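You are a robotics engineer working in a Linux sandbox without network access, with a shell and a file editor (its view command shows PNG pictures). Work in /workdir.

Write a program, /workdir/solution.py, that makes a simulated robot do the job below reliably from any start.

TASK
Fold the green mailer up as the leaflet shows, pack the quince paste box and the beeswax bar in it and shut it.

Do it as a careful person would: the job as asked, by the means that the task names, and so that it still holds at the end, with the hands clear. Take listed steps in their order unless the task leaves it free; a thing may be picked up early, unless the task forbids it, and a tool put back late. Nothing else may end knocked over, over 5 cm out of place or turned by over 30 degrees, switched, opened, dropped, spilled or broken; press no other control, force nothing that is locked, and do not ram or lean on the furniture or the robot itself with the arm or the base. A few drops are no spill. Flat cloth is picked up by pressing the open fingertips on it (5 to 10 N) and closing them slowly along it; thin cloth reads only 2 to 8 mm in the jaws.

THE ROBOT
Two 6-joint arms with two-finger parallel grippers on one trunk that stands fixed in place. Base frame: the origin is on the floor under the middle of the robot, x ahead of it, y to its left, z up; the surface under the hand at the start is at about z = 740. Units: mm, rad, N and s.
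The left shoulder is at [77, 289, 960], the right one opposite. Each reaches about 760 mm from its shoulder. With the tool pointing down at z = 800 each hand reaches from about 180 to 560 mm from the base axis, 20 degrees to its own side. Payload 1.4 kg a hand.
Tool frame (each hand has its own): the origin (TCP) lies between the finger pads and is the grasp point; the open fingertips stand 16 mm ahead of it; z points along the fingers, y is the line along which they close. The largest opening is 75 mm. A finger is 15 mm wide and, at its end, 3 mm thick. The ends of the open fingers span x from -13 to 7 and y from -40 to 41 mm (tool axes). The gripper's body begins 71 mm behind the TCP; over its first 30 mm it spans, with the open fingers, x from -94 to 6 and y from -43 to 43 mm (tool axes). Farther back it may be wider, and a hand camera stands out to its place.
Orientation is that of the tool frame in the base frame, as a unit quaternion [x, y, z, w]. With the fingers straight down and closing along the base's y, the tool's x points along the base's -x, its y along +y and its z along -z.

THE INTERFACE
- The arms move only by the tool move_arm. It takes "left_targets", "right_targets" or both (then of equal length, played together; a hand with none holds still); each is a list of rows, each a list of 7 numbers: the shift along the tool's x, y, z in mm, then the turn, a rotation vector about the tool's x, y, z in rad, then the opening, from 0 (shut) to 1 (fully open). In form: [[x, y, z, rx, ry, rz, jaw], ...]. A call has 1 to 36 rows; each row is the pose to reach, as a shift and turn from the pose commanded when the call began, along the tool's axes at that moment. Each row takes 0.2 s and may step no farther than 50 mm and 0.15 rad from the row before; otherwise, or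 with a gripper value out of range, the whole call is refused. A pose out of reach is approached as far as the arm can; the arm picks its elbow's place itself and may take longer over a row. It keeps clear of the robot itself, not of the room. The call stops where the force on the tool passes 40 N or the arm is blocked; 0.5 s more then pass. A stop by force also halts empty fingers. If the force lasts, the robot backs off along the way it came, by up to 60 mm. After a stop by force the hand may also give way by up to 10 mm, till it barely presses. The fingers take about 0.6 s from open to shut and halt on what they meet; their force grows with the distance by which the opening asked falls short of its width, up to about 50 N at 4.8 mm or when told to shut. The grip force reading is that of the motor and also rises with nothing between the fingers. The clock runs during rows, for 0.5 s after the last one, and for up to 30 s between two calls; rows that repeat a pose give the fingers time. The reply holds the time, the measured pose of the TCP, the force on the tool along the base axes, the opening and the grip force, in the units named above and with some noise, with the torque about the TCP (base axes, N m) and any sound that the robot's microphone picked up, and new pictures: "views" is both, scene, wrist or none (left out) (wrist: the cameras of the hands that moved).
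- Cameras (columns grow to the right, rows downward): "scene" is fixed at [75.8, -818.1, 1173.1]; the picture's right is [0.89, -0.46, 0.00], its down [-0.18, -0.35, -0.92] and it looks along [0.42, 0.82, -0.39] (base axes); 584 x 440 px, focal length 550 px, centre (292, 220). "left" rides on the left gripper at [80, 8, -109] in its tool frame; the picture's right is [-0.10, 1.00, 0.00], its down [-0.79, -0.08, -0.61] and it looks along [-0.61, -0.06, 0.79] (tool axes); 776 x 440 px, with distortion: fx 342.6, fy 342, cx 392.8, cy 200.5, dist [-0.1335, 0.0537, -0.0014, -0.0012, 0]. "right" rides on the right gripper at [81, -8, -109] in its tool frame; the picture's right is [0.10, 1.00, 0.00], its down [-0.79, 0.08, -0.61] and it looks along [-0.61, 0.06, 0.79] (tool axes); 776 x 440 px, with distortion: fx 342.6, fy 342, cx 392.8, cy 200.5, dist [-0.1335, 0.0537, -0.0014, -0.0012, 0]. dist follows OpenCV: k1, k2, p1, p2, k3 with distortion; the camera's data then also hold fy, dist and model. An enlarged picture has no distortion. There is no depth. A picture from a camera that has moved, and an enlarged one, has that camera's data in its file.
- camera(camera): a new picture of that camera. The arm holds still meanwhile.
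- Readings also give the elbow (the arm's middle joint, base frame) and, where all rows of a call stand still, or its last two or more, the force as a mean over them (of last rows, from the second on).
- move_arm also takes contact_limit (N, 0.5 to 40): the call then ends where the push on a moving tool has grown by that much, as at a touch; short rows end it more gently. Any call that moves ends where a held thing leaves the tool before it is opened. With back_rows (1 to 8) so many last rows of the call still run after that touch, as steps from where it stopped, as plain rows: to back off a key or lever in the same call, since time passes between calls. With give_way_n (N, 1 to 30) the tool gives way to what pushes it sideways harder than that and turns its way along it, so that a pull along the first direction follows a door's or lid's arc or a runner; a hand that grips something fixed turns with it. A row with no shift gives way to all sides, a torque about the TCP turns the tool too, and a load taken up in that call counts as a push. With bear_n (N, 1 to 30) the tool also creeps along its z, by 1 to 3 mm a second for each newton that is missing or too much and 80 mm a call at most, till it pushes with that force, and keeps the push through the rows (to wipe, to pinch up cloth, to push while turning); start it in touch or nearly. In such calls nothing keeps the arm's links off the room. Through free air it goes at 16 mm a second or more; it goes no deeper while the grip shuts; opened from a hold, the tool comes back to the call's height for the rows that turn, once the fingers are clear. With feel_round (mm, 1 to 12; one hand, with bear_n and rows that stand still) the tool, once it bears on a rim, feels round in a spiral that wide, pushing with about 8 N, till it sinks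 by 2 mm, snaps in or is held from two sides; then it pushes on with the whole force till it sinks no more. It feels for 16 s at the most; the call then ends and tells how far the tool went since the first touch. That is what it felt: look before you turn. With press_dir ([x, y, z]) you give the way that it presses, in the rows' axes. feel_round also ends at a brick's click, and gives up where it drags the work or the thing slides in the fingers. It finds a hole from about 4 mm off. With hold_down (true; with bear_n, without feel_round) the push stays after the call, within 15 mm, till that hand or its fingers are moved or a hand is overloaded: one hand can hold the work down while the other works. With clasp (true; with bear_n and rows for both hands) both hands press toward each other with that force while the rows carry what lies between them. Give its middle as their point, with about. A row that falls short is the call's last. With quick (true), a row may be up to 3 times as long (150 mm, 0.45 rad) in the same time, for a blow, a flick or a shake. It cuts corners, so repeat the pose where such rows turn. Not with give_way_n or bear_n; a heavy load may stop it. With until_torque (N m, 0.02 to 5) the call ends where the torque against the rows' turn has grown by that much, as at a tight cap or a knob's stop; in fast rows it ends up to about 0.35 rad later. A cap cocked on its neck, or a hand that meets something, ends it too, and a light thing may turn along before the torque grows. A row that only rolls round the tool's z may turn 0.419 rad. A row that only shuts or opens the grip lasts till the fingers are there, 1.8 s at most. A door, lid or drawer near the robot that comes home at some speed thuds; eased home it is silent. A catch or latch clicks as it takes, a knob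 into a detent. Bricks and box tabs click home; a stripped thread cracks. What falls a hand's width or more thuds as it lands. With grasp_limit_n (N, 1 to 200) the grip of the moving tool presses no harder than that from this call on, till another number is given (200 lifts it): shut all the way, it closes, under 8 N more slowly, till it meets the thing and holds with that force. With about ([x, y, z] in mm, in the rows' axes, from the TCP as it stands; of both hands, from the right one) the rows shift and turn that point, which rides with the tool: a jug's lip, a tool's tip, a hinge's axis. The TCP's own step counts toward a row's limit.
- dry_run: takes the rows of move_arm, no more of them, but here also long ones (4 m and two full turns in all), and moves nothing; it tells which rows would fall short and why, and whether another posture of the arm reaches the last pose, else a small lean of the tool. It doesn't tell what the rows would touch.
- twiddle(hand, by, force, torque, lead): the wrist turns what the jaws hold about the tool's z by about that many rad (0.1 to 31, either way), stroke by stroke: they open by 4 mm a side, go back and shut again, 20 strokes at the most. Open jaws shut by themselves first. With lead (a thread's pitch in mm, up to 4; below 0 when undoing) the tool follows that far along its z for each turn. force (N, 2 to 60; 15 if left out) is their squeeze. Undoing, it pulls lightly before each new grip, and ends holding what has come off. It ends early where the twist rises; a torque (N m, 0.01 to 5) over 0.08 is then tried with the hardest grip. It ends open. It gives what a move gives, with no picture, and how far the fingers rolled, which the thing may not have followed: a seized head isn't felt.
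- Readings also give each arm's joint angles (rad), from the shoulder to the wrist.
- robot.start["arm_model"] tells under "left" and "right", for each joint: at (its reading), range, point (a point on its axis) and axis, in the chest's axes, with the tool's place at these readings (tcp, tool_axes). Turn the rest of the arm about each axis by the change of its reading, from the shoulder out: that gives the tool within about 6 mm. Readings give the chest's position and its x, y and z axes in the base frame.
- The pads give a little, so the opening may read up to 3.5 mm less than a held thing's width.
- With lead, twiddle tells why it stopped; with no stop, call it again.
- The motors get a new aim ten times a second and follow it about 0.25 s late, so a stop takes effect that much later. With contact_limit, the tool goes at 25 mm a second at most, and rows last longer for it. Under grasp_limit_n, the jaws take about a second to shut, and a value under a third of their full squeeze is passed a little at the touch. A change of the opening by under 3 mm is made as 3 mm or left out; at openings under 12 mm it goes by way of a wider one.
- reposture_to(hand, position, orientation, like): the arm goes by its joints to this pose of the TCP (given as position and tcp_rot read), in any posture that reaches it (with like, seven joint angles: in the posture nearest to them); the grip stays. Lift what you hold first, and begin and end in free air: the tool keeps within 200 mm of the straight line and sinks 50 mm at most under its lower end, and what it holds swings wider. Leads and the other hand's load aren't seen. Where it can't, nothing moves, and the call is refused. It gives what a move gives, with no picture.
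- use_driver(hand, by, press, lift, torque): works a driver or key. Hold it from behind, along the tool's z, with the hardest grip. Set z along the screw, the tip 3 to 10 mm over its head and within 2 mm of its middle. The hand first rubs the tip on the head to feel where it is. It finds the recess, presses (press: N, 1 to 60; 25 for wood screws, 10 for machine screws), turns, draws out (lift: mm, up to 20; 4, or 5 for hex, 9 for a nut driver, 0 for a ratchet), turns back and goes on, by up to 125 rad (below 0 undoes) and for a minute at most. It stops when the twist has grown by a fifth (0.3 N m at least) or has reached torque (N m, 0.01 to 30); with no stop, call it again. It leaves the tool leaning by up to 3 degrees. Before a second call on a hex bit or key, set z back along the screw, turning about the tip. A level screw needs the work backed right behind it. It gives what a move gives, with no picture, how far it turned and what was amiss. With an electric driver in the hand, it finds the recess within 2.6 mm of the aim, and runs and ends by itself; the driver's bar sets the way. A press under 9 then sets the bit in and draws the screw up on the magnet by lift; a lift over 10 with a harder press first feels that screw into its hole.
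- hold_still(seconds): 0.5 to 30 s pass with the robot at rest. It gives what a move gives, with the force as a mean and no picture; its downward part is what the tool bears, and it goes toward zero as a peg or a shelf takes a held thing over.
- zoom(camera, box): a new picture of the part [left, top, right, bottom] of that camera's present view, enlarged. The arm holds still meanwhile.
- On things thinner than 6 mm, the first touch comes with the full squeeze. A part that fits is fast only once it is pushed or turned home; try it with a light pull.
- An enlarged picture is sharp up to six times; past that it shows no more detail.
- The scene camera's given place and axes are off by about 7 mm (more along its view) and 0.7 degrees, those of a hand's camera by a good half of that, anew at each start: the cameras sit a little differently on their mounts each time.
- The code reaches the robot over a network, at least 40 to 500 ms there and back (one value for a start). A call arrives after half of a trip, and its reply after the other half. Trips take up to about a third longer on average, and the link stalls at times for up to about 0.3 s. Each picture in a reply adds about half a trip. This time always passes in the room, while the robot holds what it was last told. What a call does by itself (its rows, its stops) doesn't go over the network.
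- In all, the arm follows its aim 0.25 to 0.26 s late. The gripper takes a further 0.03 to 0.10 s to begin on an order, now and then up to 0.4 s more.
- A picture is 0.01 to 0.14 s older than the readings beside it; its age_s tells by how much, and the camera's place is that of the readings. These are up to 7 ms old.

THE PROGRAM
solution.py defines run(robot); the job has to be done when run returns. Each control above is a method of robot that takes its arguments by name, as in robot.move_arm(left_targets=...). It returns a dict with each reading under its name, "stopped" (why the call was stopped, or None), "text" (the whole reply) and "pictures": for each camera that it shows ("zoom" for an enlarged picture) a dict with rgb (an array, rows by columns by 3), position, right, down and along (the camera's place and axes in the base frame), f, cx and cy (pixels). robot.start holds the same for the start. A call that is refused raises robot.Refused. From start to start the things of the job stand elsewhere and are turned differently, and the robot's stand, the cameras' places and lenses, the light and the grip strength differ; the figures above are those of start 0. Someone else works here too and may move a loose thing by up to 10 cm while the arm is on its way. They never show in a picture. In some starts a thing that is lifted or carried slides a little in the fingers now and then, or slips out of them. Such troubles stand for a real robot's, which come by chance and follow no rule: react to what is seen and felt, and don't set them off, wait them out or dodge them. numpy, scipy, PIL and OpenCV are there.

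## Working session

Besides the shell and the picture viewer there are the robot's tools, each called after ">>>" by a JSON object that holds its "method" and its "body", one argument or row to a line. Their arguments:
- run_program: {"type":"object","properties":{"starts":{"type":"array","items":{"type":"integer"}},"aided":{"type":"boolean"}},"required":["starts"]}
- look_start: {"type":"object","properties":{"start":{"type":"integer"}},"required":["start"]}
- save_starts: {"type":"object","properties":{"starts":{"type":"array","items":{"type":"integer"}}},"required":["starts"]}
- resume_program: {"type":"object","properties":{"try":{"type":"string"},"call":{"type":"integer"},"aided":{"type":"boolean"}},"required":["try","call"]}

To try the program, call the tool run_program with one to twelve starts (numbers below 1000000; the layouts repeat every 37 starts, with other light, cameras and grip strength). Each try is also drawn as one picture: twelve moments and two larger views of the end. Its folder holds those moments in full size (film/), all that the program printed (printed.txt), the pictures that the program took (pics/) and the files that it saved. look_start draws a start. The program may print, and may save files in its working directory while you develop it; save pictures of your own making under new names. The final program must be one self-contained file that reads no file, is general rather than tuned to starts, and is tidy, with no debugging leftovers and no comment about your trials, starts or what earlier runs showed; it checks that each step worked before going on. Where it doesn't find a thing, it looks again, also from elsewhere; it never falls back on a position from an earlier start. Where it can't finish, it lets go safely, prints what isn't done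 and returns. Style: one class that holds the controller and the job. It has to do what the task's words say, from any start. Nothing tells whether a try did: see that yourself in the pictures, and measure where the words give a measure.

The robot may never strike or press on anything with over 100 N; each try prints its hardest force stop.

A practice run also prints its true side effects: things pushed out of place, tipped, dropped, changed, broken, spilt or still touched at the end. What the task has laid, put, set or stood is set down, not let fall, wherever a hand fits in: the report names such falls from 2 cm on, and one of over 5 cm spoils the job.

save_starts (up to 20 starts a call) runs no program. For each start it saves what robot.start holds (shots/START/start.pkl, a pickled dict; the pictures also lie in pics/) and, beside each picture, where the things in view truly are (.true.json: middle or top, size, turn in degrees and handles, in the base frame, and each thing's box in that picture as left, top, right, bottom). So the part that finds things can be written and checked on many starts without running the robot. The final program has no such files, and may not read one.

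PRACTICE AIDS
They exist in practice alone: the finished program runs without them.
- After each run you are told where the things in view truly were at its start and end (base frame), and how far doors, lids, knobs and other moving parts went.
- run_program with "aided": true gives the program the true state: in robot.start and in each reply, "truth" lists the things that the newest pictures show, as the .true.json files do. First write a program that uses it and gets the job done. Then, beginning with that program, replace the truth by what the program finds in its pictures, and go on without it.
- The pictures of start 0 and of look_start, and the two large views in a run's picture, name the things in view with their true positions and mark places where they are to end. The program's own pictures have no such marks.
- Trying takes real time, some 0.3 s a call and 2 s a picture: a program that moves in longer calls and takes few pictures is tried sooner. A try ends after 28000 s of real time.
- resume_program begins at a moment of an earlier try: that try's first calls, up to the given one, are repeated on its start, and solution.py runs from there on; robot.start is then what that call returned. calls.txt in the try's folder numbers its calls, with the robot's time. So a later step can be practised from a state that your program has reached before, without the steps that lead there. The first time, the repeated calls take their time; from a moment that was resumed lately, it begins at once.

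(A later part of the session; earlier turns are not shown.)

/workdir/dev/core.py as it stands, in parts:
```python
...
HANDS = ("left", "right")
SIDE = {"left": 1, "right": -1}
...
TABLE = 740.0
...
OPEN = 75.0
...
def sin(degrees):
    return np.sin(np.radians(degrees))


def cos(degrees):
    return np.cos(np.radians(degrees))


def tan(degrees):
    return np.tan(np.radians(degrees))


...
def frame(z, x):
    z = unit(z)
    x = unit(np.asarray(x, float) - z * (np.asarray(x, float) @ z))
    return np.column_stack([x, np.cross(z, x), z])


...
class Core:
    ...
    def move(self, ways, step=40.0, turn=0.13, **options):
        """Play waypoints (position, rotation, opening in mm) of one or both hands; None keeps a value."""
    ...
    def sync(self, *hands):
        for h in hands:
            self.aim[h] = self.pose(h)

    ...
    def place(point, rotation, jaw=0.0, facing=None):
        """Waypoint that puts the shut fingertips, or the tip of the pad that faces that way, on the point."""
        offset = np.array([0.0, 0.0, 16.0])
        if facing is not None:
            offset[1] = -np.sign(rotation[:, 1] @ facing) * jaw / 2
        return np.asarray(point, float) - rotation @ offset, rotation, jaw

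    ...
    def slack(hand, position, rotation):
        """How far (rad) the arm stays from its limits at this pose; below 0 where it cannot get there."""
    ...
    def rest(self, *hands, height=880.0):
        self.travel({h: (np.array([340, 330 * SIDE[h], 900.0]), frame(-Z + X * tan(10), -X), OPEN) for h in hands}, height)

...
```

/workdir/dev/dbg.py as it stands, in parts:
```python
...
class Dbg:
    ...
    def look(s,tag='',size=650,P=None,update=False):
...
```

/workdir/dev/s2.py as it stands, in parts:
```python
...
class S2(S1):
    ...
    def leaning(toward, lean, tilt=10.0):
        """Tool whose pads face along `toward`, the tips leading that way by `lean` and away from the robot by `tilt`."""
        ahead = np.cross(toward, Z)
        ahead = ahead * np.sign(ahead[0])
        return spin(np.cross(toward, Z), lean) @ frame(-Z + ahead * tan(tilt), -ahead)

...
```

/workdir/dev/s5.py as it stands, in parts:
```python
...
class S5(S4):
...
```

```bash
cd /workdir && python3 - <<'E'
import sys; sys.path.insert(0,'dev')
import pickle,numpy as np,cv2
T=[]
for k in range(20):
    s=pickle.load(open(f'shots/{k}/start.pkl','rb')); im=np.ascontiguousarray(s['pictures']['scene']['rgb']); im=cv2.resize(im,None,fx=.68,fy=.68,interpolation=cv2.INTER_AREA)
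    c=s['pictures']['scene']
    cv2.putText(im,str(k),(4,18),0,.6,(255,0,255),2); T.append(im)
    print(k,np.round(c['position']),np.round(c['along'],2),round(c['f']))
cv2.imwrite('pics/m.png',np.vstack([np.hstack(T[i:i+4]) for i in range(0,20,4)])[...,::-1])
E
```

```text
0 [  76. -818. 1173.] [ 0.42  0.82 -0.39] 550
1 [ 116.  825. 1141.] [ 0.25 -0.9  -0.35] 568
2 [ -100. -1116.  1424.] [ 0.35  0.8  -0.49] 604
3 [  -74. -1211.  1361.] [ 0.33  0.85 -0.41] 604
4 [ -402. -1428.  1277.] [ 0.5   0.83 -0.23] 604
5 [  404. -1008.  1274.] [ 0.17  0.88 -0.44] 604
6 [ -87. 1150. 1234.] [ 0.39 -0.87 -0.29] 604
7 [ 188. -692. 1245.] [ 0.35  0.82 -0.45] 579
8 [ 193.  805. 1244.] [ 0.28 -0.84 -0.46] 528
9 [ 106. -768. 1283.] [ 0.46  0.73 -0.5 ] 533
10 [ 379. 1070. 1342.] [ 0.13 -0.91 -0.38] 604
11 [ 318.  812. 1161.] [-0.02 -0.92 -0.4 ] 527
12 [ 310. 1328. 1342.] [ 0.14 -0.93 -0.35] 604
13 [  342. -1249.  1116.] [ 0.12  0.97 -0.2 ] 604
14 [ -26. -773. 1060.] [ 0.55  0.79 -0.26] 604
15 [  48. -917. 1082.] [ 0.39  0.9  -0.22] 604
16 [ 230. -935. 1057.] [ 0.32  0.92 -0.24] 604
17 [ 125.  829. 1126.] [ 0.37 -0.87 -0.33] 585
18 [   74. -1290.  1157.] [ 0.34  0.91 -0.23] 604
19 [ 155. -860. 1044.] [ 0.31  0.92 -0.25] 604
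```

View /workdir/pics/m.png

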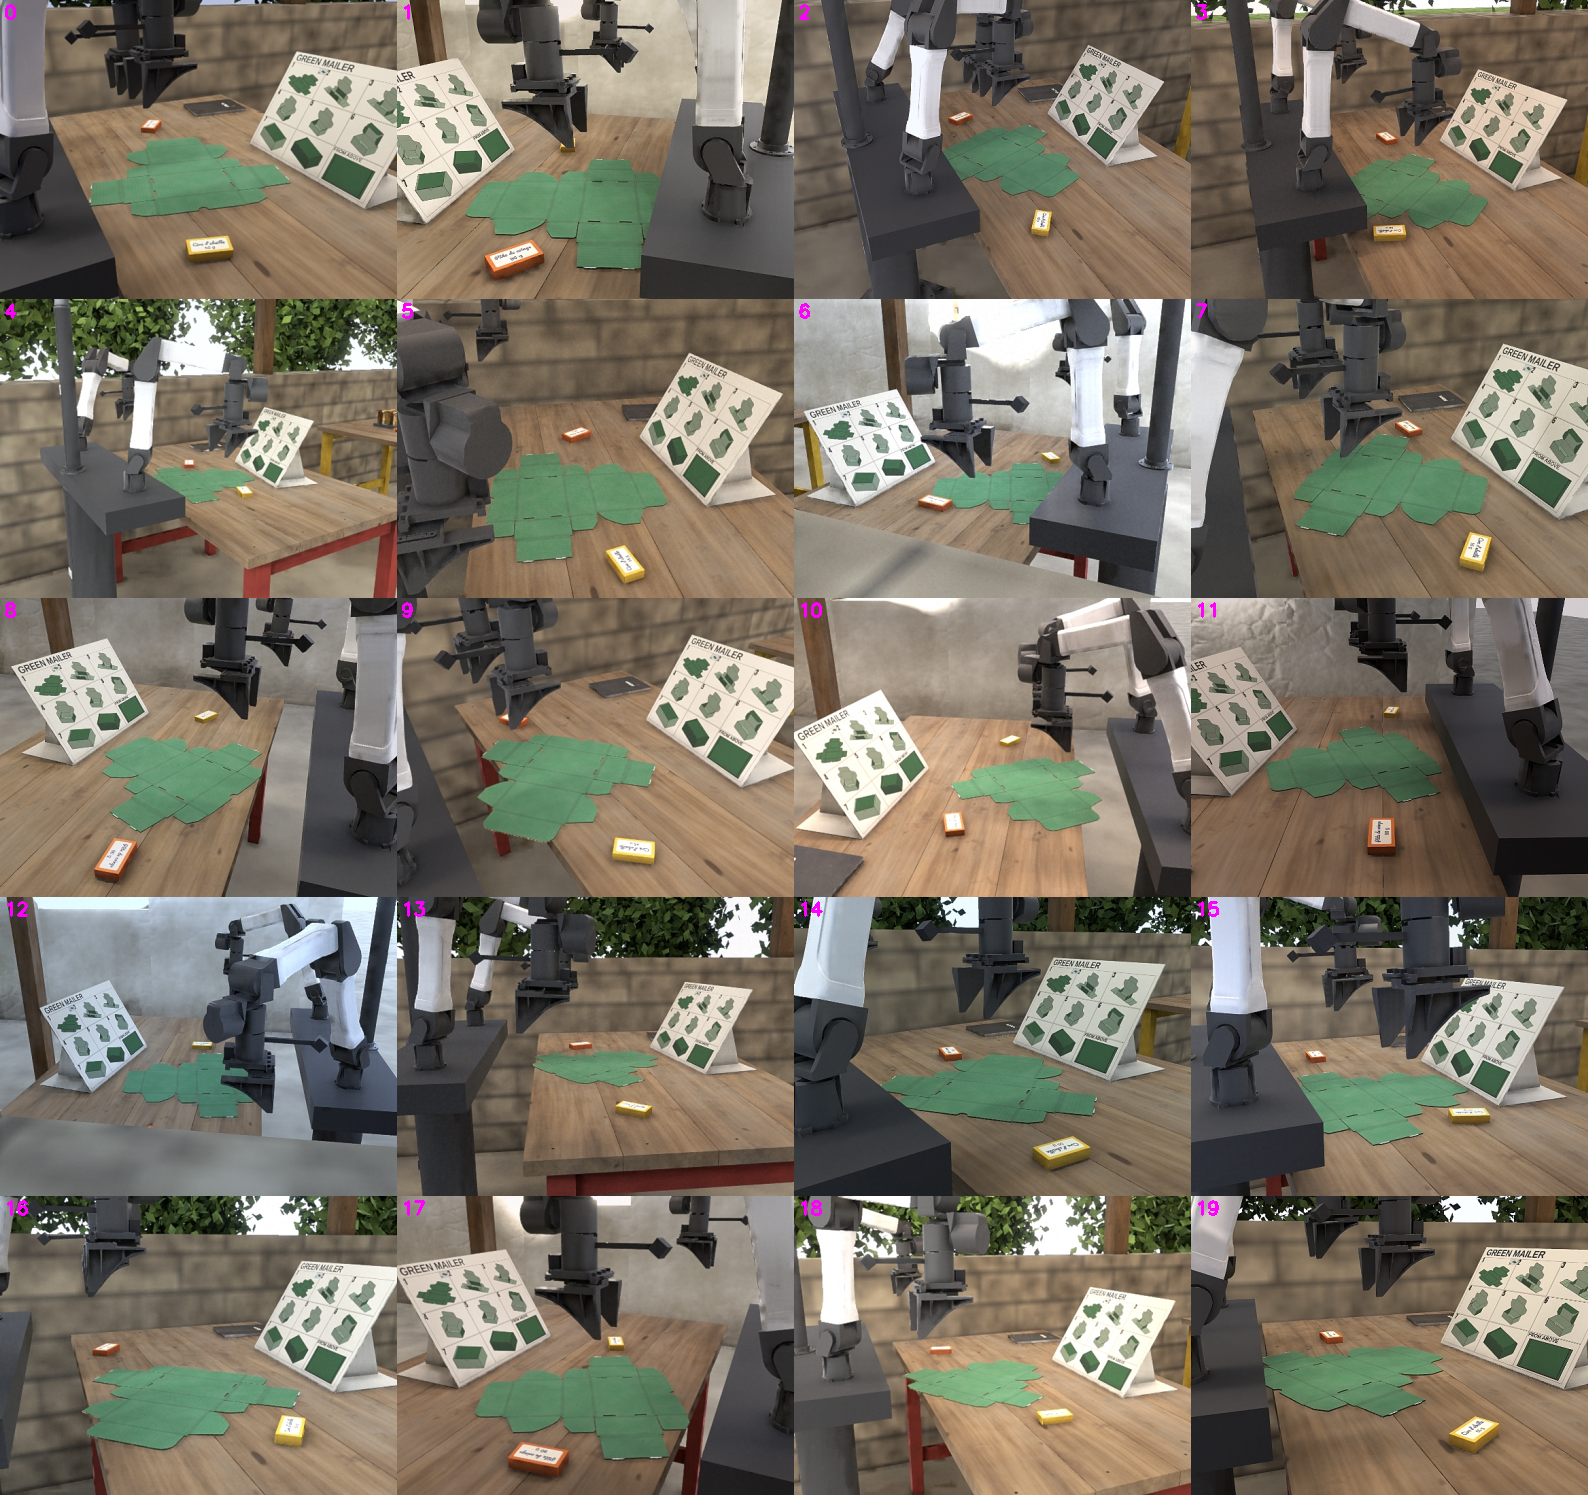

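```bash
cd /workdir && python3 - <<'E'
import sys; sys.path.insert(0,'dev')
import pickle,numpy as np,cv2
T=[]
for k in (0,1,6,12,14,18):
  s=pickle.load(open(f'shots/{k}/start.pkl','rb'))
  for h in ('left','right'):
    im=np.ascontiguousarray(s['pictures'][h]['rgb']); im=cv2.resize(im,None,fx=.52,fy=.52,interpolation=cv2.INTER_AREA)
    cv2.putText(im,f"{k}{h[0]} {np.round(s[h+'_position']).astype(int)}",(4,18),0,.5,(255,0,255),2); T.append(im)
cv2.imwrite('pics/m.png',np.vstack([np.hstack(T[i:i+4]) for i in range(0,12,4)])[...,::-1])
print({k:v for k,v in s['pictures']['left'].items() if k!='rgb'}); print(s.keys()); print(s['arm_model']['left'])
E
```

```text
{'position': array([ 214.4,  411.4, 1089.6]), 'right': array([0.0913, 0.9958, 0.0075]), 'down': array([ 0.7891, -0.0769,  0.6094]), 'along': array([ 0.6075, -0.0498, -0.7928]), 'f': 342.6, 'cx': 392.8, 'cy': 200.5, 'fy': 342.0, 'dist': array([-0.1335,  0.0537, -0.0014, -0.0012,  0.    ]), 'model': 'radial', 'age_s': 0.022}
dict_keys(['stopped', 'text', 'time', 'left_position', 'left_tcp_rot', 'left_contact_force', 'left_moment', 'left_opening', 'left_finger_force', 'left_joint angles', 'left_elbow', 'right_position', 'right_tcp_rot', 'right_contact_force', 'right_moment', 'right_opening', 'right_finger_force', 'right_joint angles', 'right_elbow', 'chest position', 'chest axes', 'pictures', 'arm_model'])
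{'at': [-0.35971, 0.09791, 0.0, 1.72386, 1.31999, 1.57917, -0.35256], 'range': [[-2.58309, 3.01942], [-1.53589, 2.05949], [0.0, 0.0], [0.03491, 3.05433], [-1.53589, 1.53589], [0.03491, 3.10669], [-2.05949, 2.05949]], 'point': [[60.0, 300.0, -40.9], [78.7, 307.0, 0.0], [78.7, 307.0, 0.0], [102.9, 316.1, 262.7], [338.9, 404.9, 260.0], [375.9, 418.8, 186.0], [338.8, 405.2, 150.7]], 'axis': [[0.0, 0.0, -1.0], [-0.352, 0.936, 0.0], [0.0, 0.0, 0.0], [-0.352, 0.936, 0.0], [-0.352, 0.936, 0.0], [0.936, 0.352, -0.0001], [0.003, -0.0078, 1.0]], 'slides': [False, False, False, False, False, False, False], 'tcp': [294.4, 405.9, 19.9], 'tool_axes': [[-1.0, -0.0072, 0.003], [-0.0072, 0.9999, 0.0078], [-0.003, 0.0078, -1.0]]}
```

View /workdir/pics/m.png

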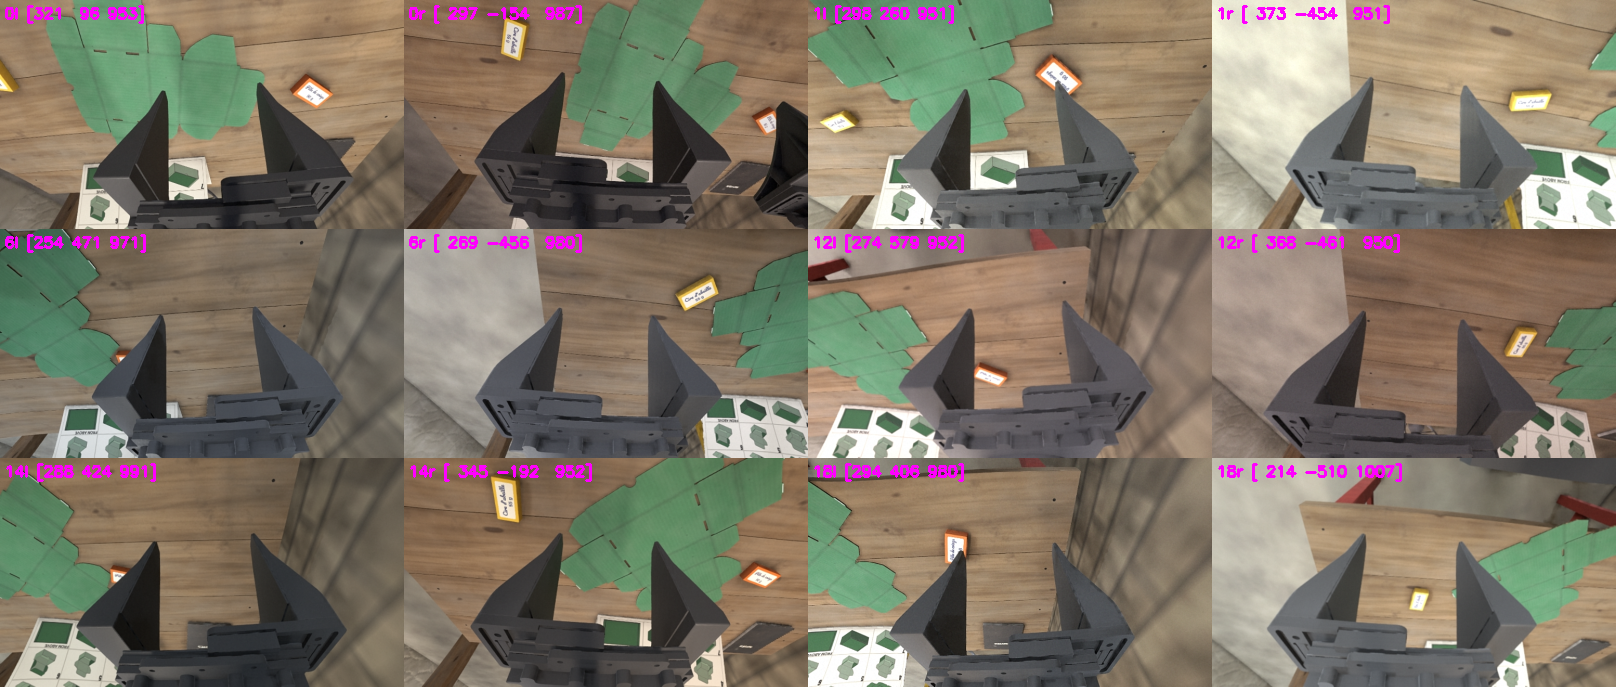

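```bash
cd /workdir && python3 - <<'E'
import sys; sys.path.insert(0,'dev')
import pickle,numpy as np,cv2,json
np.set_printoptions(precision=2,suppress=True,linewidth=170)
T=[]
for k in range(20):
  s=pickle.load(open(f'shots/{k}/start.pkl','rb')); o=[]
  for h in ('scene','left','right'):
    r,g,b=np.moveaxis(s['pictures'][h]['rgb'].astype('f'),2,0); e=(g-.75*r-.25*b)/(g+8)
    m=e>.14; o.append((np.percentile(e[m],[10,50]) if m.sum()>500 else 0,np.percentile(e[~m],[50,99])))
    if k in(4,12,14,11) : T.append(cv2.resize(np.clip(e*400+100,0,255).astype('u1'),(540,330),interpolation=cv2.INTER_AREA))
  print(k,*[x for p in o for x in p])
cv2.imwrite('pics/m.png',np.vstack([np.hstack(T[i:i+3]) for i in range(0,12,3)]))
t=json.load(open('shots/0/pics/000_left.true.json'))['things']
for x in t[:4]: print(x)
E
```

```text
0 [0.23 0.28] [-0.06  0.09] [0.27 0.29] [-0.08  0.09] [0.24 0.26] [-0.1   0.06]
1 [0.25 0.29] [-0.02  0.09] [0.28 0.3 ] [-0.05  0.1 ] [0.2 0.3] [0.  0.1]
2 [0.23 0.28] [-0.05  0.05] [0.24 0.27] [-0.11  0.05] [0.27 0.29] [-0.06  0.03]
3 [0.18 0.26] [-0.08  0.07] [0.21 0.26] [-0.09  0.07] [0.26 0.28] [-0.09  0.06]
4 [0.18 0.24] [-0.03  0.11] [0.23 0.26] [-0.07  0.06] [0.25 0.27] [-0.04  0.02]
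5 [0.25 0.28] [-0.06  0.08] [0.26 0.28] [-0.06  0.03] [0.26 0.29] [-0.02  0.03]
6 [0.23 0.3 ] [0.   0.09] [0.29 0.31] [-0.02  0.06] [0.26 0.29] [-0.02  0.09]
7 [0.25 0.3 ] [-0.04  0.1 ] [0.27 0.3 ] [-0.07  0.08] [0.28 0.31] [-0.05  0.09]
8 [0.25 0.29] [-0.02  0.08] [0.26 0.28] [-0.07  0.06] [0.27 0.3 ] [-0.01  0.04]
9 [0.25 0.28] [-0.06  0.08] [0.28 0.3 ] [-0.04  0.07] [0.26 0.29] [-0.08  0.06]
10 [0.22 0.26] [-0.05  0.06] [0.29 0.31] [-0.05  0.07] [0.25 0.27] [-0.12  0.05]
11 [0.23 0.27] [-0.05  0.06] [0.26 0.28] [-0.09  0.08] [0.27 0.3 ] [-0.05  0.08]
12 [0.23 0.31] [0.03 0.08] [0.24 0.27] [-0.08  0.06] [0.23 0.26] [-0.09  0.03]
13 [0.19 0.26] [-0.05  0.08] [0.27 0.3 ] [-0.08  0.07] [0.27 0.3 ] [0.  0.1]
14 [0.22 0.3 ] [0.   0.12] [0.27 0.3 ] [-0.03  0.08] [0.25 0.28] [-0.1   0.07]
15 [0.21 0.28] [-0.03  0.1 ] [0.27 0.29] [-0.07  0.09] [0.25 0.27] [-0.04  0.08]
16 [0.21 0.29] [-0.03  0.11] [0.26 0.28] [-0.11  0.01] [0.27 0.29] [-0.06  0.04]
17 [0.24 0.28] [-0.03  0.08] [0.25 0.27] [-0.11  0.06] [0.24 0.27] [-0.06  0.05]
18 [0.17 0.24] [-0.06  0.11] [0.25 0.28] [-0.04  0.07] [0.26 0.29] [-0.    0.03]
19 [0.2  0.27] [-0.06  0.09] [0.26 0.28] [-0.09  0.07] [0.27 0.3 ] [-0.07  0.04]
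{'name': 'green mailer', 'centre': [433.0, -103.0, 741.0], 'size': [196.0, 118.0, 3.0], 'yaw': -14.0, 'tilt': 0, 'foot_top_z': [740.0, 743.0], 'box': [161, 85, 293, 237]}
{'name': 'quince paste box', 'centre': [486.0, 309.0, 749.0], 'size': [85.0, 48.0, 19.0], 'yaw': 53.0, 'tilt': 0, 'foot_top_z': [740.0, 759.0], 'box': [557, 141, 640, 208]}
{'name': 'green mailer inside', 'top': [434.0, -99.0, 743.0], 'size': [152.0, 91.0], 'yaw': -14.0}
{'name': 'beeswax bar', 'centre': [346.0, -350.0, 749.0], 'size': [78.0, 42.0, 18.0], 'yaw': -18.0, 'tilt': 0, 'foot_top_z': [740.0, 758.0], 'box': [-48, 99, 37, 177]}
```

View /workdir/pics/m.png

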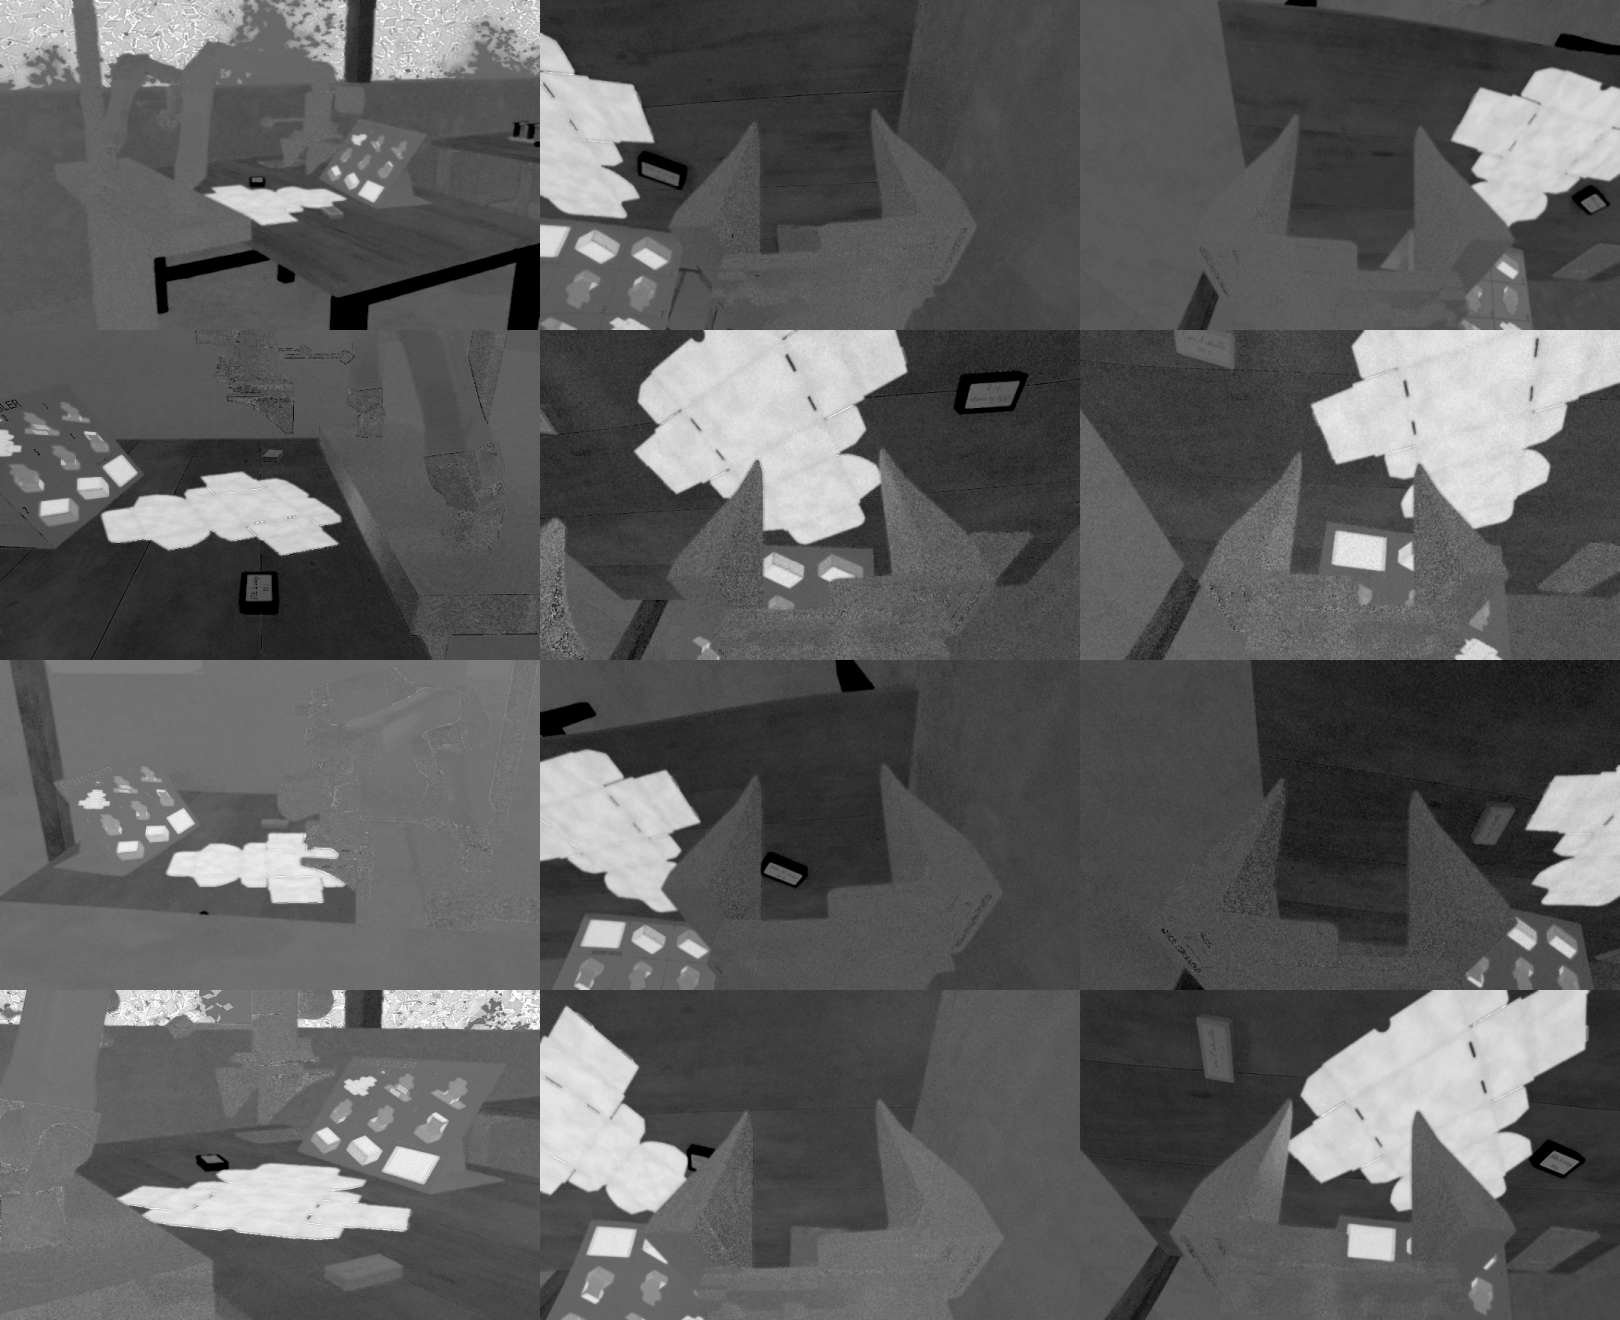

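```bash
cd /workdir && cat > solution.py <<'E'
import sys,pickle
sys.path.insert(0,'/workdir/dev')
from dbg import *
from s5 import *
class J(Dbg,S5): pass
def run(robot):
    j=J(robot); j.look('start',update=True,size=750)
    out=[]
    j.rest(*HANDS,height=950)
    out.append(robot.zoom(camera='scene',box=[110,160,450,400]))
    for h in HANDS:
        s=SIDE[h]; inw=-s*Y; c=-60
        L=[(330,c+100*s,190,j.leaning(inw,0,0)),(300,c+60*s,170,j.leaning(inw,10,-20)),(400,c+60*s,140,j.leaning(inw,0,10)),(400,c+140*s,110,j.leaning(inw,35,0)),
           (400,c+120*s,100,j.leaning(inw,50,15)),(400,c+90*s,120,j.leaning(inw,66,18)),(400,c,140,j.leaning(inw,-20,10)),(420,c-40*s,130,j.leaning(inw,20,25)),
           (480,c+60*s,150,frame(inw*cos(35)-Z*sin(35),Z)),(420,c,140,frame(-Z+inw*tan(25),-inw)),(400,c+200*s,130,j.leaning(inw,10,0)),(330,c+100*s,190,j.leaning(inw,0,0))]
        for x,y,z,tool in L:
            w=j.place(np.array([x,y,TABLE+z]),tool,OPEN)
            print(h,x,y,z,round(j.slack(h,w[0],w[1]),2))
            try:
                j.move({h:[w]*3},step=48,turn=0.145)
            except robot.Refused as e:
                print('refused',e); j.sync(h); continue
            r=robot.camera(camera=h); r['hand']=h; out.append(r)
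        j.rest(h,height=930)
    pickle.dump((robot.start,out),open('cal.pkl','wb'))
E
```

```text
(no output)
```

>>> {"method": "run_program", "body": {
  "starts": [0,37,74,111],
  "aided": true
}}

```text
start 0: the program ran to its end; ended at 66 s after 53 calls; force stops 0; side effects: none; picture: runs/062_start0/film.png
truly, at the start (base frame, mm): green mailer middle [433.0, -103.0, 741.0], turned -14.0 degrees; quince paste box middle [486.0, 309.0, 749.0], turned 53.0 degrees; green mailer inside top [434.0, -99.0, 743.0], turned -14.0 degrees; beeswax bar middle [346.0, -350.0, 749.0], turned -18.0 degrees; green mailer left lid wing middle [371.0, 101.0, 741.0], turned to 0.0 degrees (shut 90.0, open 0.0); green mailer left back ear middle [338.0, 14.0, 741.0], turned to 0.0 degrees (shut 90.0, open 0.0); green mailer left front ear middle [293.0, -161.0, 741.0], turned to -0.0 degrees (shut 90.0, open 0.0); green mailer left outer wall middle [306.0, -71.0, 741.0], turned to -0.0 degrees (shut 90.0, open 0.0); green mailer lid middle [478.0, 73.0, 741.0], turned to -0.0 degrees (shut 90.0, open 0.0); green mailer left wall top middle [272.0, -62.0, 741.0], turned to 0.0 degrees (shut 90.0, open 0.0); green mailer left inner wall middle [237.0, -53.0, 741.0], turned to 0.0 degrees (shut 90.0, open 0.0); green mailer back wall middle [456.0, -14.0, 741.0], turned to -0.0 degrees (shut 90.0, open 0.0); green mailer front wall middle [411.0, -192.0, 741.0], turned to 0.0 degrees (shut 90.0, open 0.0); green mailer tuck flap middle [499.0, 156.0, 741.0], turned to -0.0 degrees (shut 90.0, open 0.0); green mailer right lid wing middle [586.0, 45.0, 741.0], turned to 0.0 degrees (shut 90.0, open 0.0); green mailer right front ear middle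 [528.0, -221.0, 741.0], turned to -0.0 degrees (shut 90.0, open 0.0)
truly, at the end (base frame, mm): green mailer middle [433.0, -103.0, 741.0], turned -14.0 degrees; quince paste box middle [486.0, 309.0, 749.0], turned 53.0 degrees; green mailer inside top [434.0, -99.0, 743.0], turned -14.0 degrees; beeswax bar middle [346.0, -350.0, 749.0], turned -18.0 degrees; green mailer front wall middle [411.0, -192.0, 741.0], turned to 0.0 degrees (shut 90.0, open 0.0); green mailer left front ear middle [293.0, -161.0, 741.0], turned to -0.0 degrees (shut 90.0, open 0.0); green mailer right front ear middle [528.0, -221.0, 741.0], turned to -0.0 degrees (shut 90.0, open 0.0); green mailer left lid wing middle [371.0, 101.0, 741.0], turned to 0.0 degrees (shut 90.0, open 0.0); green mailer tuck flap middle [499.0, 156.0, 741.0], turned to -0.0 degrees (shut 90.0, open 0.0); green mailer left outer wall middle [306.0, -71.0, 741.0], turned to -0.0 degrees (shut 90.0, open 0.0); green mailer left wall top middle [272.0, -62.0, 741.0], turned to 0.0 degrees (shut 90.0, open 0.0); green mailer left inner wall middle [237.0, -53.0, 741.0], turned to 0.0 degrees (shut 90.0, open 0.0); green mailer right outer wall middle [560.0, -136.0, 741.0], turned to -0.0 degrees (shut 90.0, open 0.0); green mailer lid middle [478.0, 73.0, 741.0], turned to -0.0 degrees (shut 90.0, open 0.0); green mailer right wall top middle [595.0, -145.0, 741.0], turned to 0.0 degrees (shut 90.0, open 0.0); green mailer left back ear middle [338.0, 14.0, 741.0], turned to 0.0 degrees (shut 90.0, open 0.0)
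truly, parts that move: green mailer left lid wing turns from 90 (shut) to 0 (open) degrees: 0 at the start, 0 to 0 on the way, 0 at the end; green mailer left back ear turns from 90 (shut) to 0 (open) degrees: 0 at the start, 0 to 0 on the way, 0 at the end; green mailer left front ear turns from 90 (shut) to 0 (open) degrees: -0 at the start, -0 to -0 on the way, -0 at the end; green mailer left outer wall turns from 90 (shut) to 0 (open) degrees: -0 at the start, -0 to -0 on the way, -0 at the end; green mailer lid turns from 90 (shut) to 0 (open) degrees: -0 at the start, -0 to -0 on the way, -0 at the end; green mailer left wall top turns from 90 (shut) to 0 (open) degrees: 0 at the start, 0 to 0 on the way, 0 at the end; green mailer left inner wall turns from 90 (shut) to 0 (open) degrees: 0 at the start, 0 to 0 on the way, 0 at the end; green mailer back wall turns from 90 (shut) to 0 (open) degrees: -0 at the start, -0 to -0 on the way, -0 at the end

start 37: the program ran to its end; ended at 64 s after 53 calls; force stops 0; side effects: none; picture: runs/062_start37/film.png
truly, at the start (base frame, mm): green mailer middle [433.0, -103.0, 741.0], turned -14.0 degrees; quince paste box middle [486.0, 309.0, 749.0], turned 53.0 degrees; green mailer inside top [434.0, -99.0, 743.0], turned -14.0 degrees; beeswax bar middle [346.0, -350.0, 749.0], turned -18.0 degrees; green mailer left lid wing middle [371.0, 101.0, 741.0], turned to 0.0 degrees (shut 90.0, open 0.0); green mailer left back ear middle [338.0, 14.0, 741.0], turned to 0.0 degrees (shut 90.0, open 0.0); green mailer lid middle [478.0, 73.0, 741.0], turned to -0.0 degrees (shut 90.0, open 0.0); green mailer left wall top middle [272.0, -62.0, 741.0], turned to 0.0 degrees (shut 90.0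, open 0.0); green mailer left outer wall middle [306.0, -71.0, 741.0], turned to -0.0 degrees (shut 90.0, open 0.0); green mailer left inner wall middle [237.0, -53.0, 741.0], turned to 0.0 degrees (shut 90.0, open 0.0); green mailer back wall middle [456.0, -14.0, 741.0], turned to -0.0 degrees (shut 90.0, open 0.0); green mailer tuck flap middle [499.0, 156.0, 741.0], turned to -0.0 degrees (shut 90.0, open 0.0); green mailer left front ear middle [293.0, -161.0, 741.0], turned to -0.0 degrees (shut 90.0, open 0.0); green mailer front wall middle [411.0, -192.0, 741.0], turned to 0.0 degrees (shut 90.0, open 0.0); green mailer right lid wing middle [586.0, 45.0, 741.0], turned to 0.0 degrees (shut 90.0, open 0.0); green mailer right front ear middle [528.0, -221.0, 741.0], turned to -0.0 degrees (shut 90.0, open 0.0)
truly, at the end (base frame, mm): green mailer middle [433.0, -103.0, 741.0], turned -14.0 degrees; quince paste box middle [486.0, 309.0, 749.0], turned 53.0 degrees; green mailer inside top [434.0, -99.0, 743.0], turned -14.0 degrees; beeswax bar middle [346.0, -350.0, 749.0], turned -18.0 degrees; green mailer front wall middle [411.0, -192.0, 741.0], turned to 0.0 degrees (shut 90.0, open 0.0); green mailer left front ear middle [293.0, -161.0, 741.0], turned to -0.0 degrees (shut 90.0, open 0.0); green mailer right front ear middle [528.0, -221.0, 741.0], turned to -0.0 degrees (shut 90.0, open 0.0); green mailer left lid wing middle [371.0, 101.0, 741.0], turned to 0.0 degrees (shut 90.0, open 0.0); green mailer tuck flap middle [499.0, 156.0, 741.0], turned to -0.0 degrees (shut 90.0, open 0.0); green mailer left outer wall middle [306.0, -71.0, 741.0], turned to -0.0 degrees (shut 90.0, open 0.0); green mailer left wall top middle [272.0, -62.0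, 741.0], turned to 0.0 degrees (shut 90.0, open 0.0); green mailer right outer wall middle [560.0, -136.0, 741.0], turned to -0.0 degrees (shut 90.0, open 0.0); green mailer left inner wall middle [237.0, -53.0, 741.0], turned to 0.0 degrees (shut 90.0, open 0.0); green mailer lid middle [478.0, 73.0, 741.0], turned to -0.0 degrees (shut 90.0, open 0.0); green mailer right wall top middle [595.0, -145.0, 741.0], turned to 0.0 degrees (shut 90.0, open 0.0); green mailer left back ear middle [338.0, 14.0, 741.0], turned to 0.0 degrees (shut 90.0, open 0.0)
truly, parts that move: green mailer left lid wing turns from 90 (shut) to 0 (open) degrees: 0 at the start, 0 to 0 on the way, 0 at the end; green mailer left back ear turns from 90 (shut) to 0 (open) degrees: 0 at the start, 0 to 0 on the way, 0 at the end; green mailer lid turns from 90 (shut) to 0 (open) degrees: -0 at the start, -0 to -0 on the way, -0 at the end; green mailer left wall top turns from 90 (shut) to 0 (open) degrees: 0 at the start, 0 to 0 on the way, 0 at the end; green mailer left outer wall turns from 90 (shut) to 0 (open) degrees: -0 at the start, -0 to -0 on the way, -0 at the end; green mailer left inner wall turns from 90 (shut) to 0 (open) degrees: 0 at the start, 0 to 0 on the way, 0 at the end; green mailer back wall turns from 90 (shut) to 0 (open) degrees: -0 at the start, -0 to -0 on the way, -0 at the end; green mailer tuck flap turns from 90 (shut) to 0 (open) degrees: -0 at the start, -0 to -0 on the way, -0 at the end

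start 74: the program ran to its end; ended at 73 s after 53 calls; force stops 0; side effects: none; picture: runs/062_start74/film.png
truly, at the start (base frame, mm): green mailer middle [433.0, -103.0, 741.0], turned -14.0 degrees; quince paste box middle [486.0, 309.0, 749.0], turned 53.0 degrees; green mailer inside top [434.0, -99.0, 743.0], turned -14.0 degrees; beeswax bar middle [346.0, -350.0, 749.0], turned -18.0 degrees; green mailer left lid wing middle [371.0, 101.0, 741.0], turned to 0.0 degrees (shut 90.0, open 0.0); green mailer left back ear middle [338.0, 14.0, 741.0], turned to 0.0 degrees (shut 90.0, open 0.0); green mailer lid middle [478.0, 73.0, 741.0], turned to -0.0 degrees (shut 90.0, open 0.0); green mailer left wall top middle [272.0, -62.0, 741.0], turned to 0.0 degrees (shut 90.0, open 0.0); green mailer left outer wall middle [306.0, -71.0, 741.0], turned to -0.0 degrees (shut 90.0, open 0.0); green mailer left inner wall middle [237.0, -53.0, 741.0], turned to 0.0 degrees (shut 90.0, open 0.0); green mailer back wall middle [456.0, -14.0, 741.0], turned to -0.0 degrees (shut 90.0, open 0.0); green mailer left front ear middle [293.0, -161.0, 741.0], turned to -0.0 degrees (shut 90.0, open 0.0); green mailer front wall middle [411.0, -192.0, 741.0], turned to 0.0 degrees (shut 90.0, open 0.0); green mailer tuck flap middle [499.0, 156.0, 741.0], turned to -0.0 degrees (shut 90.0, open 0.0); green mailer right front ear middle [528.0, -221.0, 741.0], turned to -0.0 degrees (shut 90.0, open 0.0); green mailer right lid wing middle [586.0, 45.0, 741.0], turned to 0.0 degrees (shut 90.0, open 0.0)
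truly, at the end (base frame, mm): green mailer middle [433.0, -103.0, 741.0], turned -14.0 degrees; quince paste box middle [486.0, 309.0, 749.0], turned 53.0 degrees; green mailer inside top [434.0, -99.0, 743.0], turned -14.0 degrees; beeswax bar middle [346.0, -350.0, 749.0], turned -18.0 degrees; green mailer front wall middle [411.0, -192.0, 741.0], turned to 0.0 degrees (shut 90.0, open 0.0); green mailer left front ear middle [293.0, -161.0, 741.0], turned to -0.0 degrees (shut 90.0, open 0.0); green mailer right front ear middle [528.0, -221.0, 741.0], turned to -0.0 degrees (shut 90.0, open 0.0); green mailer left lid wing middle [371.0, 101.0, 741.0], turned to 0.0 degrees (shut 90.0, open 0.0); green mailer tuck flap middle [499.0, 156.0, 741.0], turned to -0.0 degrees (shut 90.0, open 0.0); green mailer left outer wall middle [306.0, -71.0, 741.0], turned to -0.0 degrees (shut 90.0, open 0.0); green mailer left wall top middle [272.0, -62.0, 741.0], turned to 0.0 degrees (shut 90.0, open 0.0); green mailer left inner wall middle [237.0, -53.0, 741.0], turned to 0.0 degrees (shut 90.0, open 0.0); green mailer right outer wall middle [560.0, -136.0, 741.0], turned to -0.0 degrees (shut 90.0, open 0.0); green mailer lid middle [478.0, 73.0, 741.0], turned to -0.0 degrees (shut 90.0, open 0.0); green mailer right wall top middle [595.0, -145.0, 741.0], turned to 0.0 degrees (shut 90.0, open 0.0); green mailer left back ear middle [338.0, 14.0, 741.0], turned to 0.0 degrees (shut 90.0, open 0.0)
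truly, parts that move: green mailer left lid wing turns from 90 (shut) to 0 (open) degrees: 0 at the start, 0 to 0 on the way, 0 at the end; green mailer left back ear turns from 90 (shut) to 0 (open) degrees: 0 at the start, 0 to 0 on the way, 0 at the end; green mailer lid turns from 90 (shut) to 0 (open) degrees: -0 at the start, -0 to -0 on the way, -0 at the end; green mailer left wall top turns from 90 (shut) to 0 (open) degrees: 0 at the start, 0 to 0 on the way, 0 at the end; green mailer left outer wall turns from 90 (shut) to 0 (open) degrees: -0 at the start, -0 to -0 on the way, -0 at the end; green mailer left inner wall turns from 90 (shut) to 0 (open) degrees: 0 at the start, 0 to 0 on the way, 0 at the end; green mailer back wall turns from 90 (shut) to 0 (open) degrees: -0 at the start, -0 to -0 on the way, -0 at the end; green mailer left front ear turns from 90 (shut) to 0 (open) degrees: -0 at the start, -0 to -0 on the way, -0 at the end

start 111: the program ran to its end; ended at 66 s after 53 calls; force stops 0; side effects: none; picture: runs/062_start111/film.png
truly, at the start (base frame, mm): green mailer middle [433.0, -103.0, 741.0], turned -14.0 degrees; quince paste box middle [486.0, 309.0, 749.0], turned 53.0 degrees; green mailer inside top [434.0, -99.0, 743.0], turned -14.0 degrees; beeswax bar middle [346.0, -350.0, 749.0], turned -18.0 degrees; green mailer left lid wing middle [371.0, 101.0, 741.0], turned to 0.0 degrees (shut 90.0, open 0.0); green mailer front wall middle [411.0, -192.0, 741.0], turned to 0.0 degrees (shut 90.0, open 0.0); green mailer left front ear middle [293.0, -161.0, 741.0], turned to -0.0 degrees (shut 90.0, open 0.0); green mailer left back ear middle [338.0, 14.0, 741.0], turned to 0.0 degrees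 (shut 90.0, open 0.0); green mailer left outer wall middle [306.0, -71.0, 741.0], turned to -0.0 degrees (shut 90.0, open 0.0); green mailer left wall top middle [272.0, -62.0, 741.0], turned to 0.0 degrees (shut 90.0, open 0.0); green mailer lid middle [478.0, 73.0, 741.0], turned to -0.0 degrees (shut 90.0, open 0.0); green mailer left inner wall middle [237.0, -53.0, 741.0], turned to 0.0 degrees (shut 90.0, open 0.0); green mailer back wall middle [456.0, -14.0, 741.0], turned to -0.0 degrees (shut 90.0, open 0.0); green mailer right front ear middle [528.0, -221.0, 741.0], turned to -0.0 degrees (shut 90.0, open 0.0); green mailer tuck flap middle [499.0, 156.0, 741.0], turned to -0.0 degrees (shut 90.0, open 0.0); green mailer right outer wall middle [560.0, -136.0, 741.0], turned to -0.0 degrees (shut 90.0, open 0.0)
truly, at the end (base frame, mm): green mailer middle [433.0, -103.0, 741.0], turned -14.0 degrees; quince paste box middle [486.0, 309.0, 749.0], turned 53.0 degrees; green mailer inside top [434.0, -99.0, 743.0], turned -14.0 degrees; beeswax bar middle [346.0, -350.0, 749.0], turned -18.0 degrees; green mailer front wall middle [411.0, -192.0, 741.0], turned to 0.0 degrees (shut 90.0, open 0.0); green mailer left front ear middle [293.0, -161.0, 741.0], turned to -0.0 degrees (shut 90.0, open 0.0); green mailer right front ear middle [528.0, -221.0, 741.0], turned to -0.0 degrees (shut 90.0, open 0.0); green mailer left lid wing middle [371.0, 101.0, 741.0], turned to 0.0 degrees (shut 90.0, open 0.0); green mailer tuck flap middle [499.0, 156.0, 741.0], turned to -0.0 degrees (shut 90.0, open 0.0); green mailer left outer wall middle [306.0, -71.0, 741.0], turned to -0.0 degrees (shut 90.0, open 0.0); green mailer left wall top middle [272.0, -62.0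, 741.0], turned to 0.0 degrees (shut 90.0, open 0.0); green mailer right outer wall middle [560.0, -136.0, 741.0], turned to -0.0 degrees (shut 90.0, open 0.0); green mailer lid middle [478.0, 73.0, 741.0], turned to -0.0 degrees (shut 90.0, open 0.0); green mailer left inner wall middle [237.0, -53.0, 741.0], turned to 0.0 degrees (shut 90.0, open 0.0); green mailer right wall top middle [595.0, -145.0, 741.0], turned to 0.0 degrees (shut 90.0, open 0.0); green mailer left back ear middle [338.0, 14.0, 741.0], turned to 0.0 degrees (shut 90.0, open 0.0)
truly, parts that move: green mailer left lid wing turns from 90 (shut) to 0 (open) degrees: 0 at the start, 0 to 0 on the way, 0 at the end; green mailer front wall turns from 90 (shut) to 0 (open) degrees: 0 at the start, 0 to 0 on the way, 0 at the end; green mailer left front ear turns from 90 (shut) to 0 (open) degrees: -0 at the start, -0 to -0 on the way, -0 at the end; green mailer left back ear turns from 90 (shut) to 0 (open) degrees: 0 at the start, 0 to 0 on the way, 0 at the end; green mailer left outer wall turns from 90 (shut) to 0 (open) degrees: -0 at the start, -0 to -0 on the way, -0 at the end; green mailer left wall top turns from 90 (shut) to 0 (open) degrees: 0 at the start, 0 to 0 on the way, 0 at the end; green mailer lid turns from 90 (shut) to 0 (open) degrees: -0 at the start, -0 to -0 on the way, -0 at the end; green mailer left inner wall turns from 90 (shut) to 0 (open) degrees: 0 at the start, 0 to 0 on the way, 0 at the end
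```

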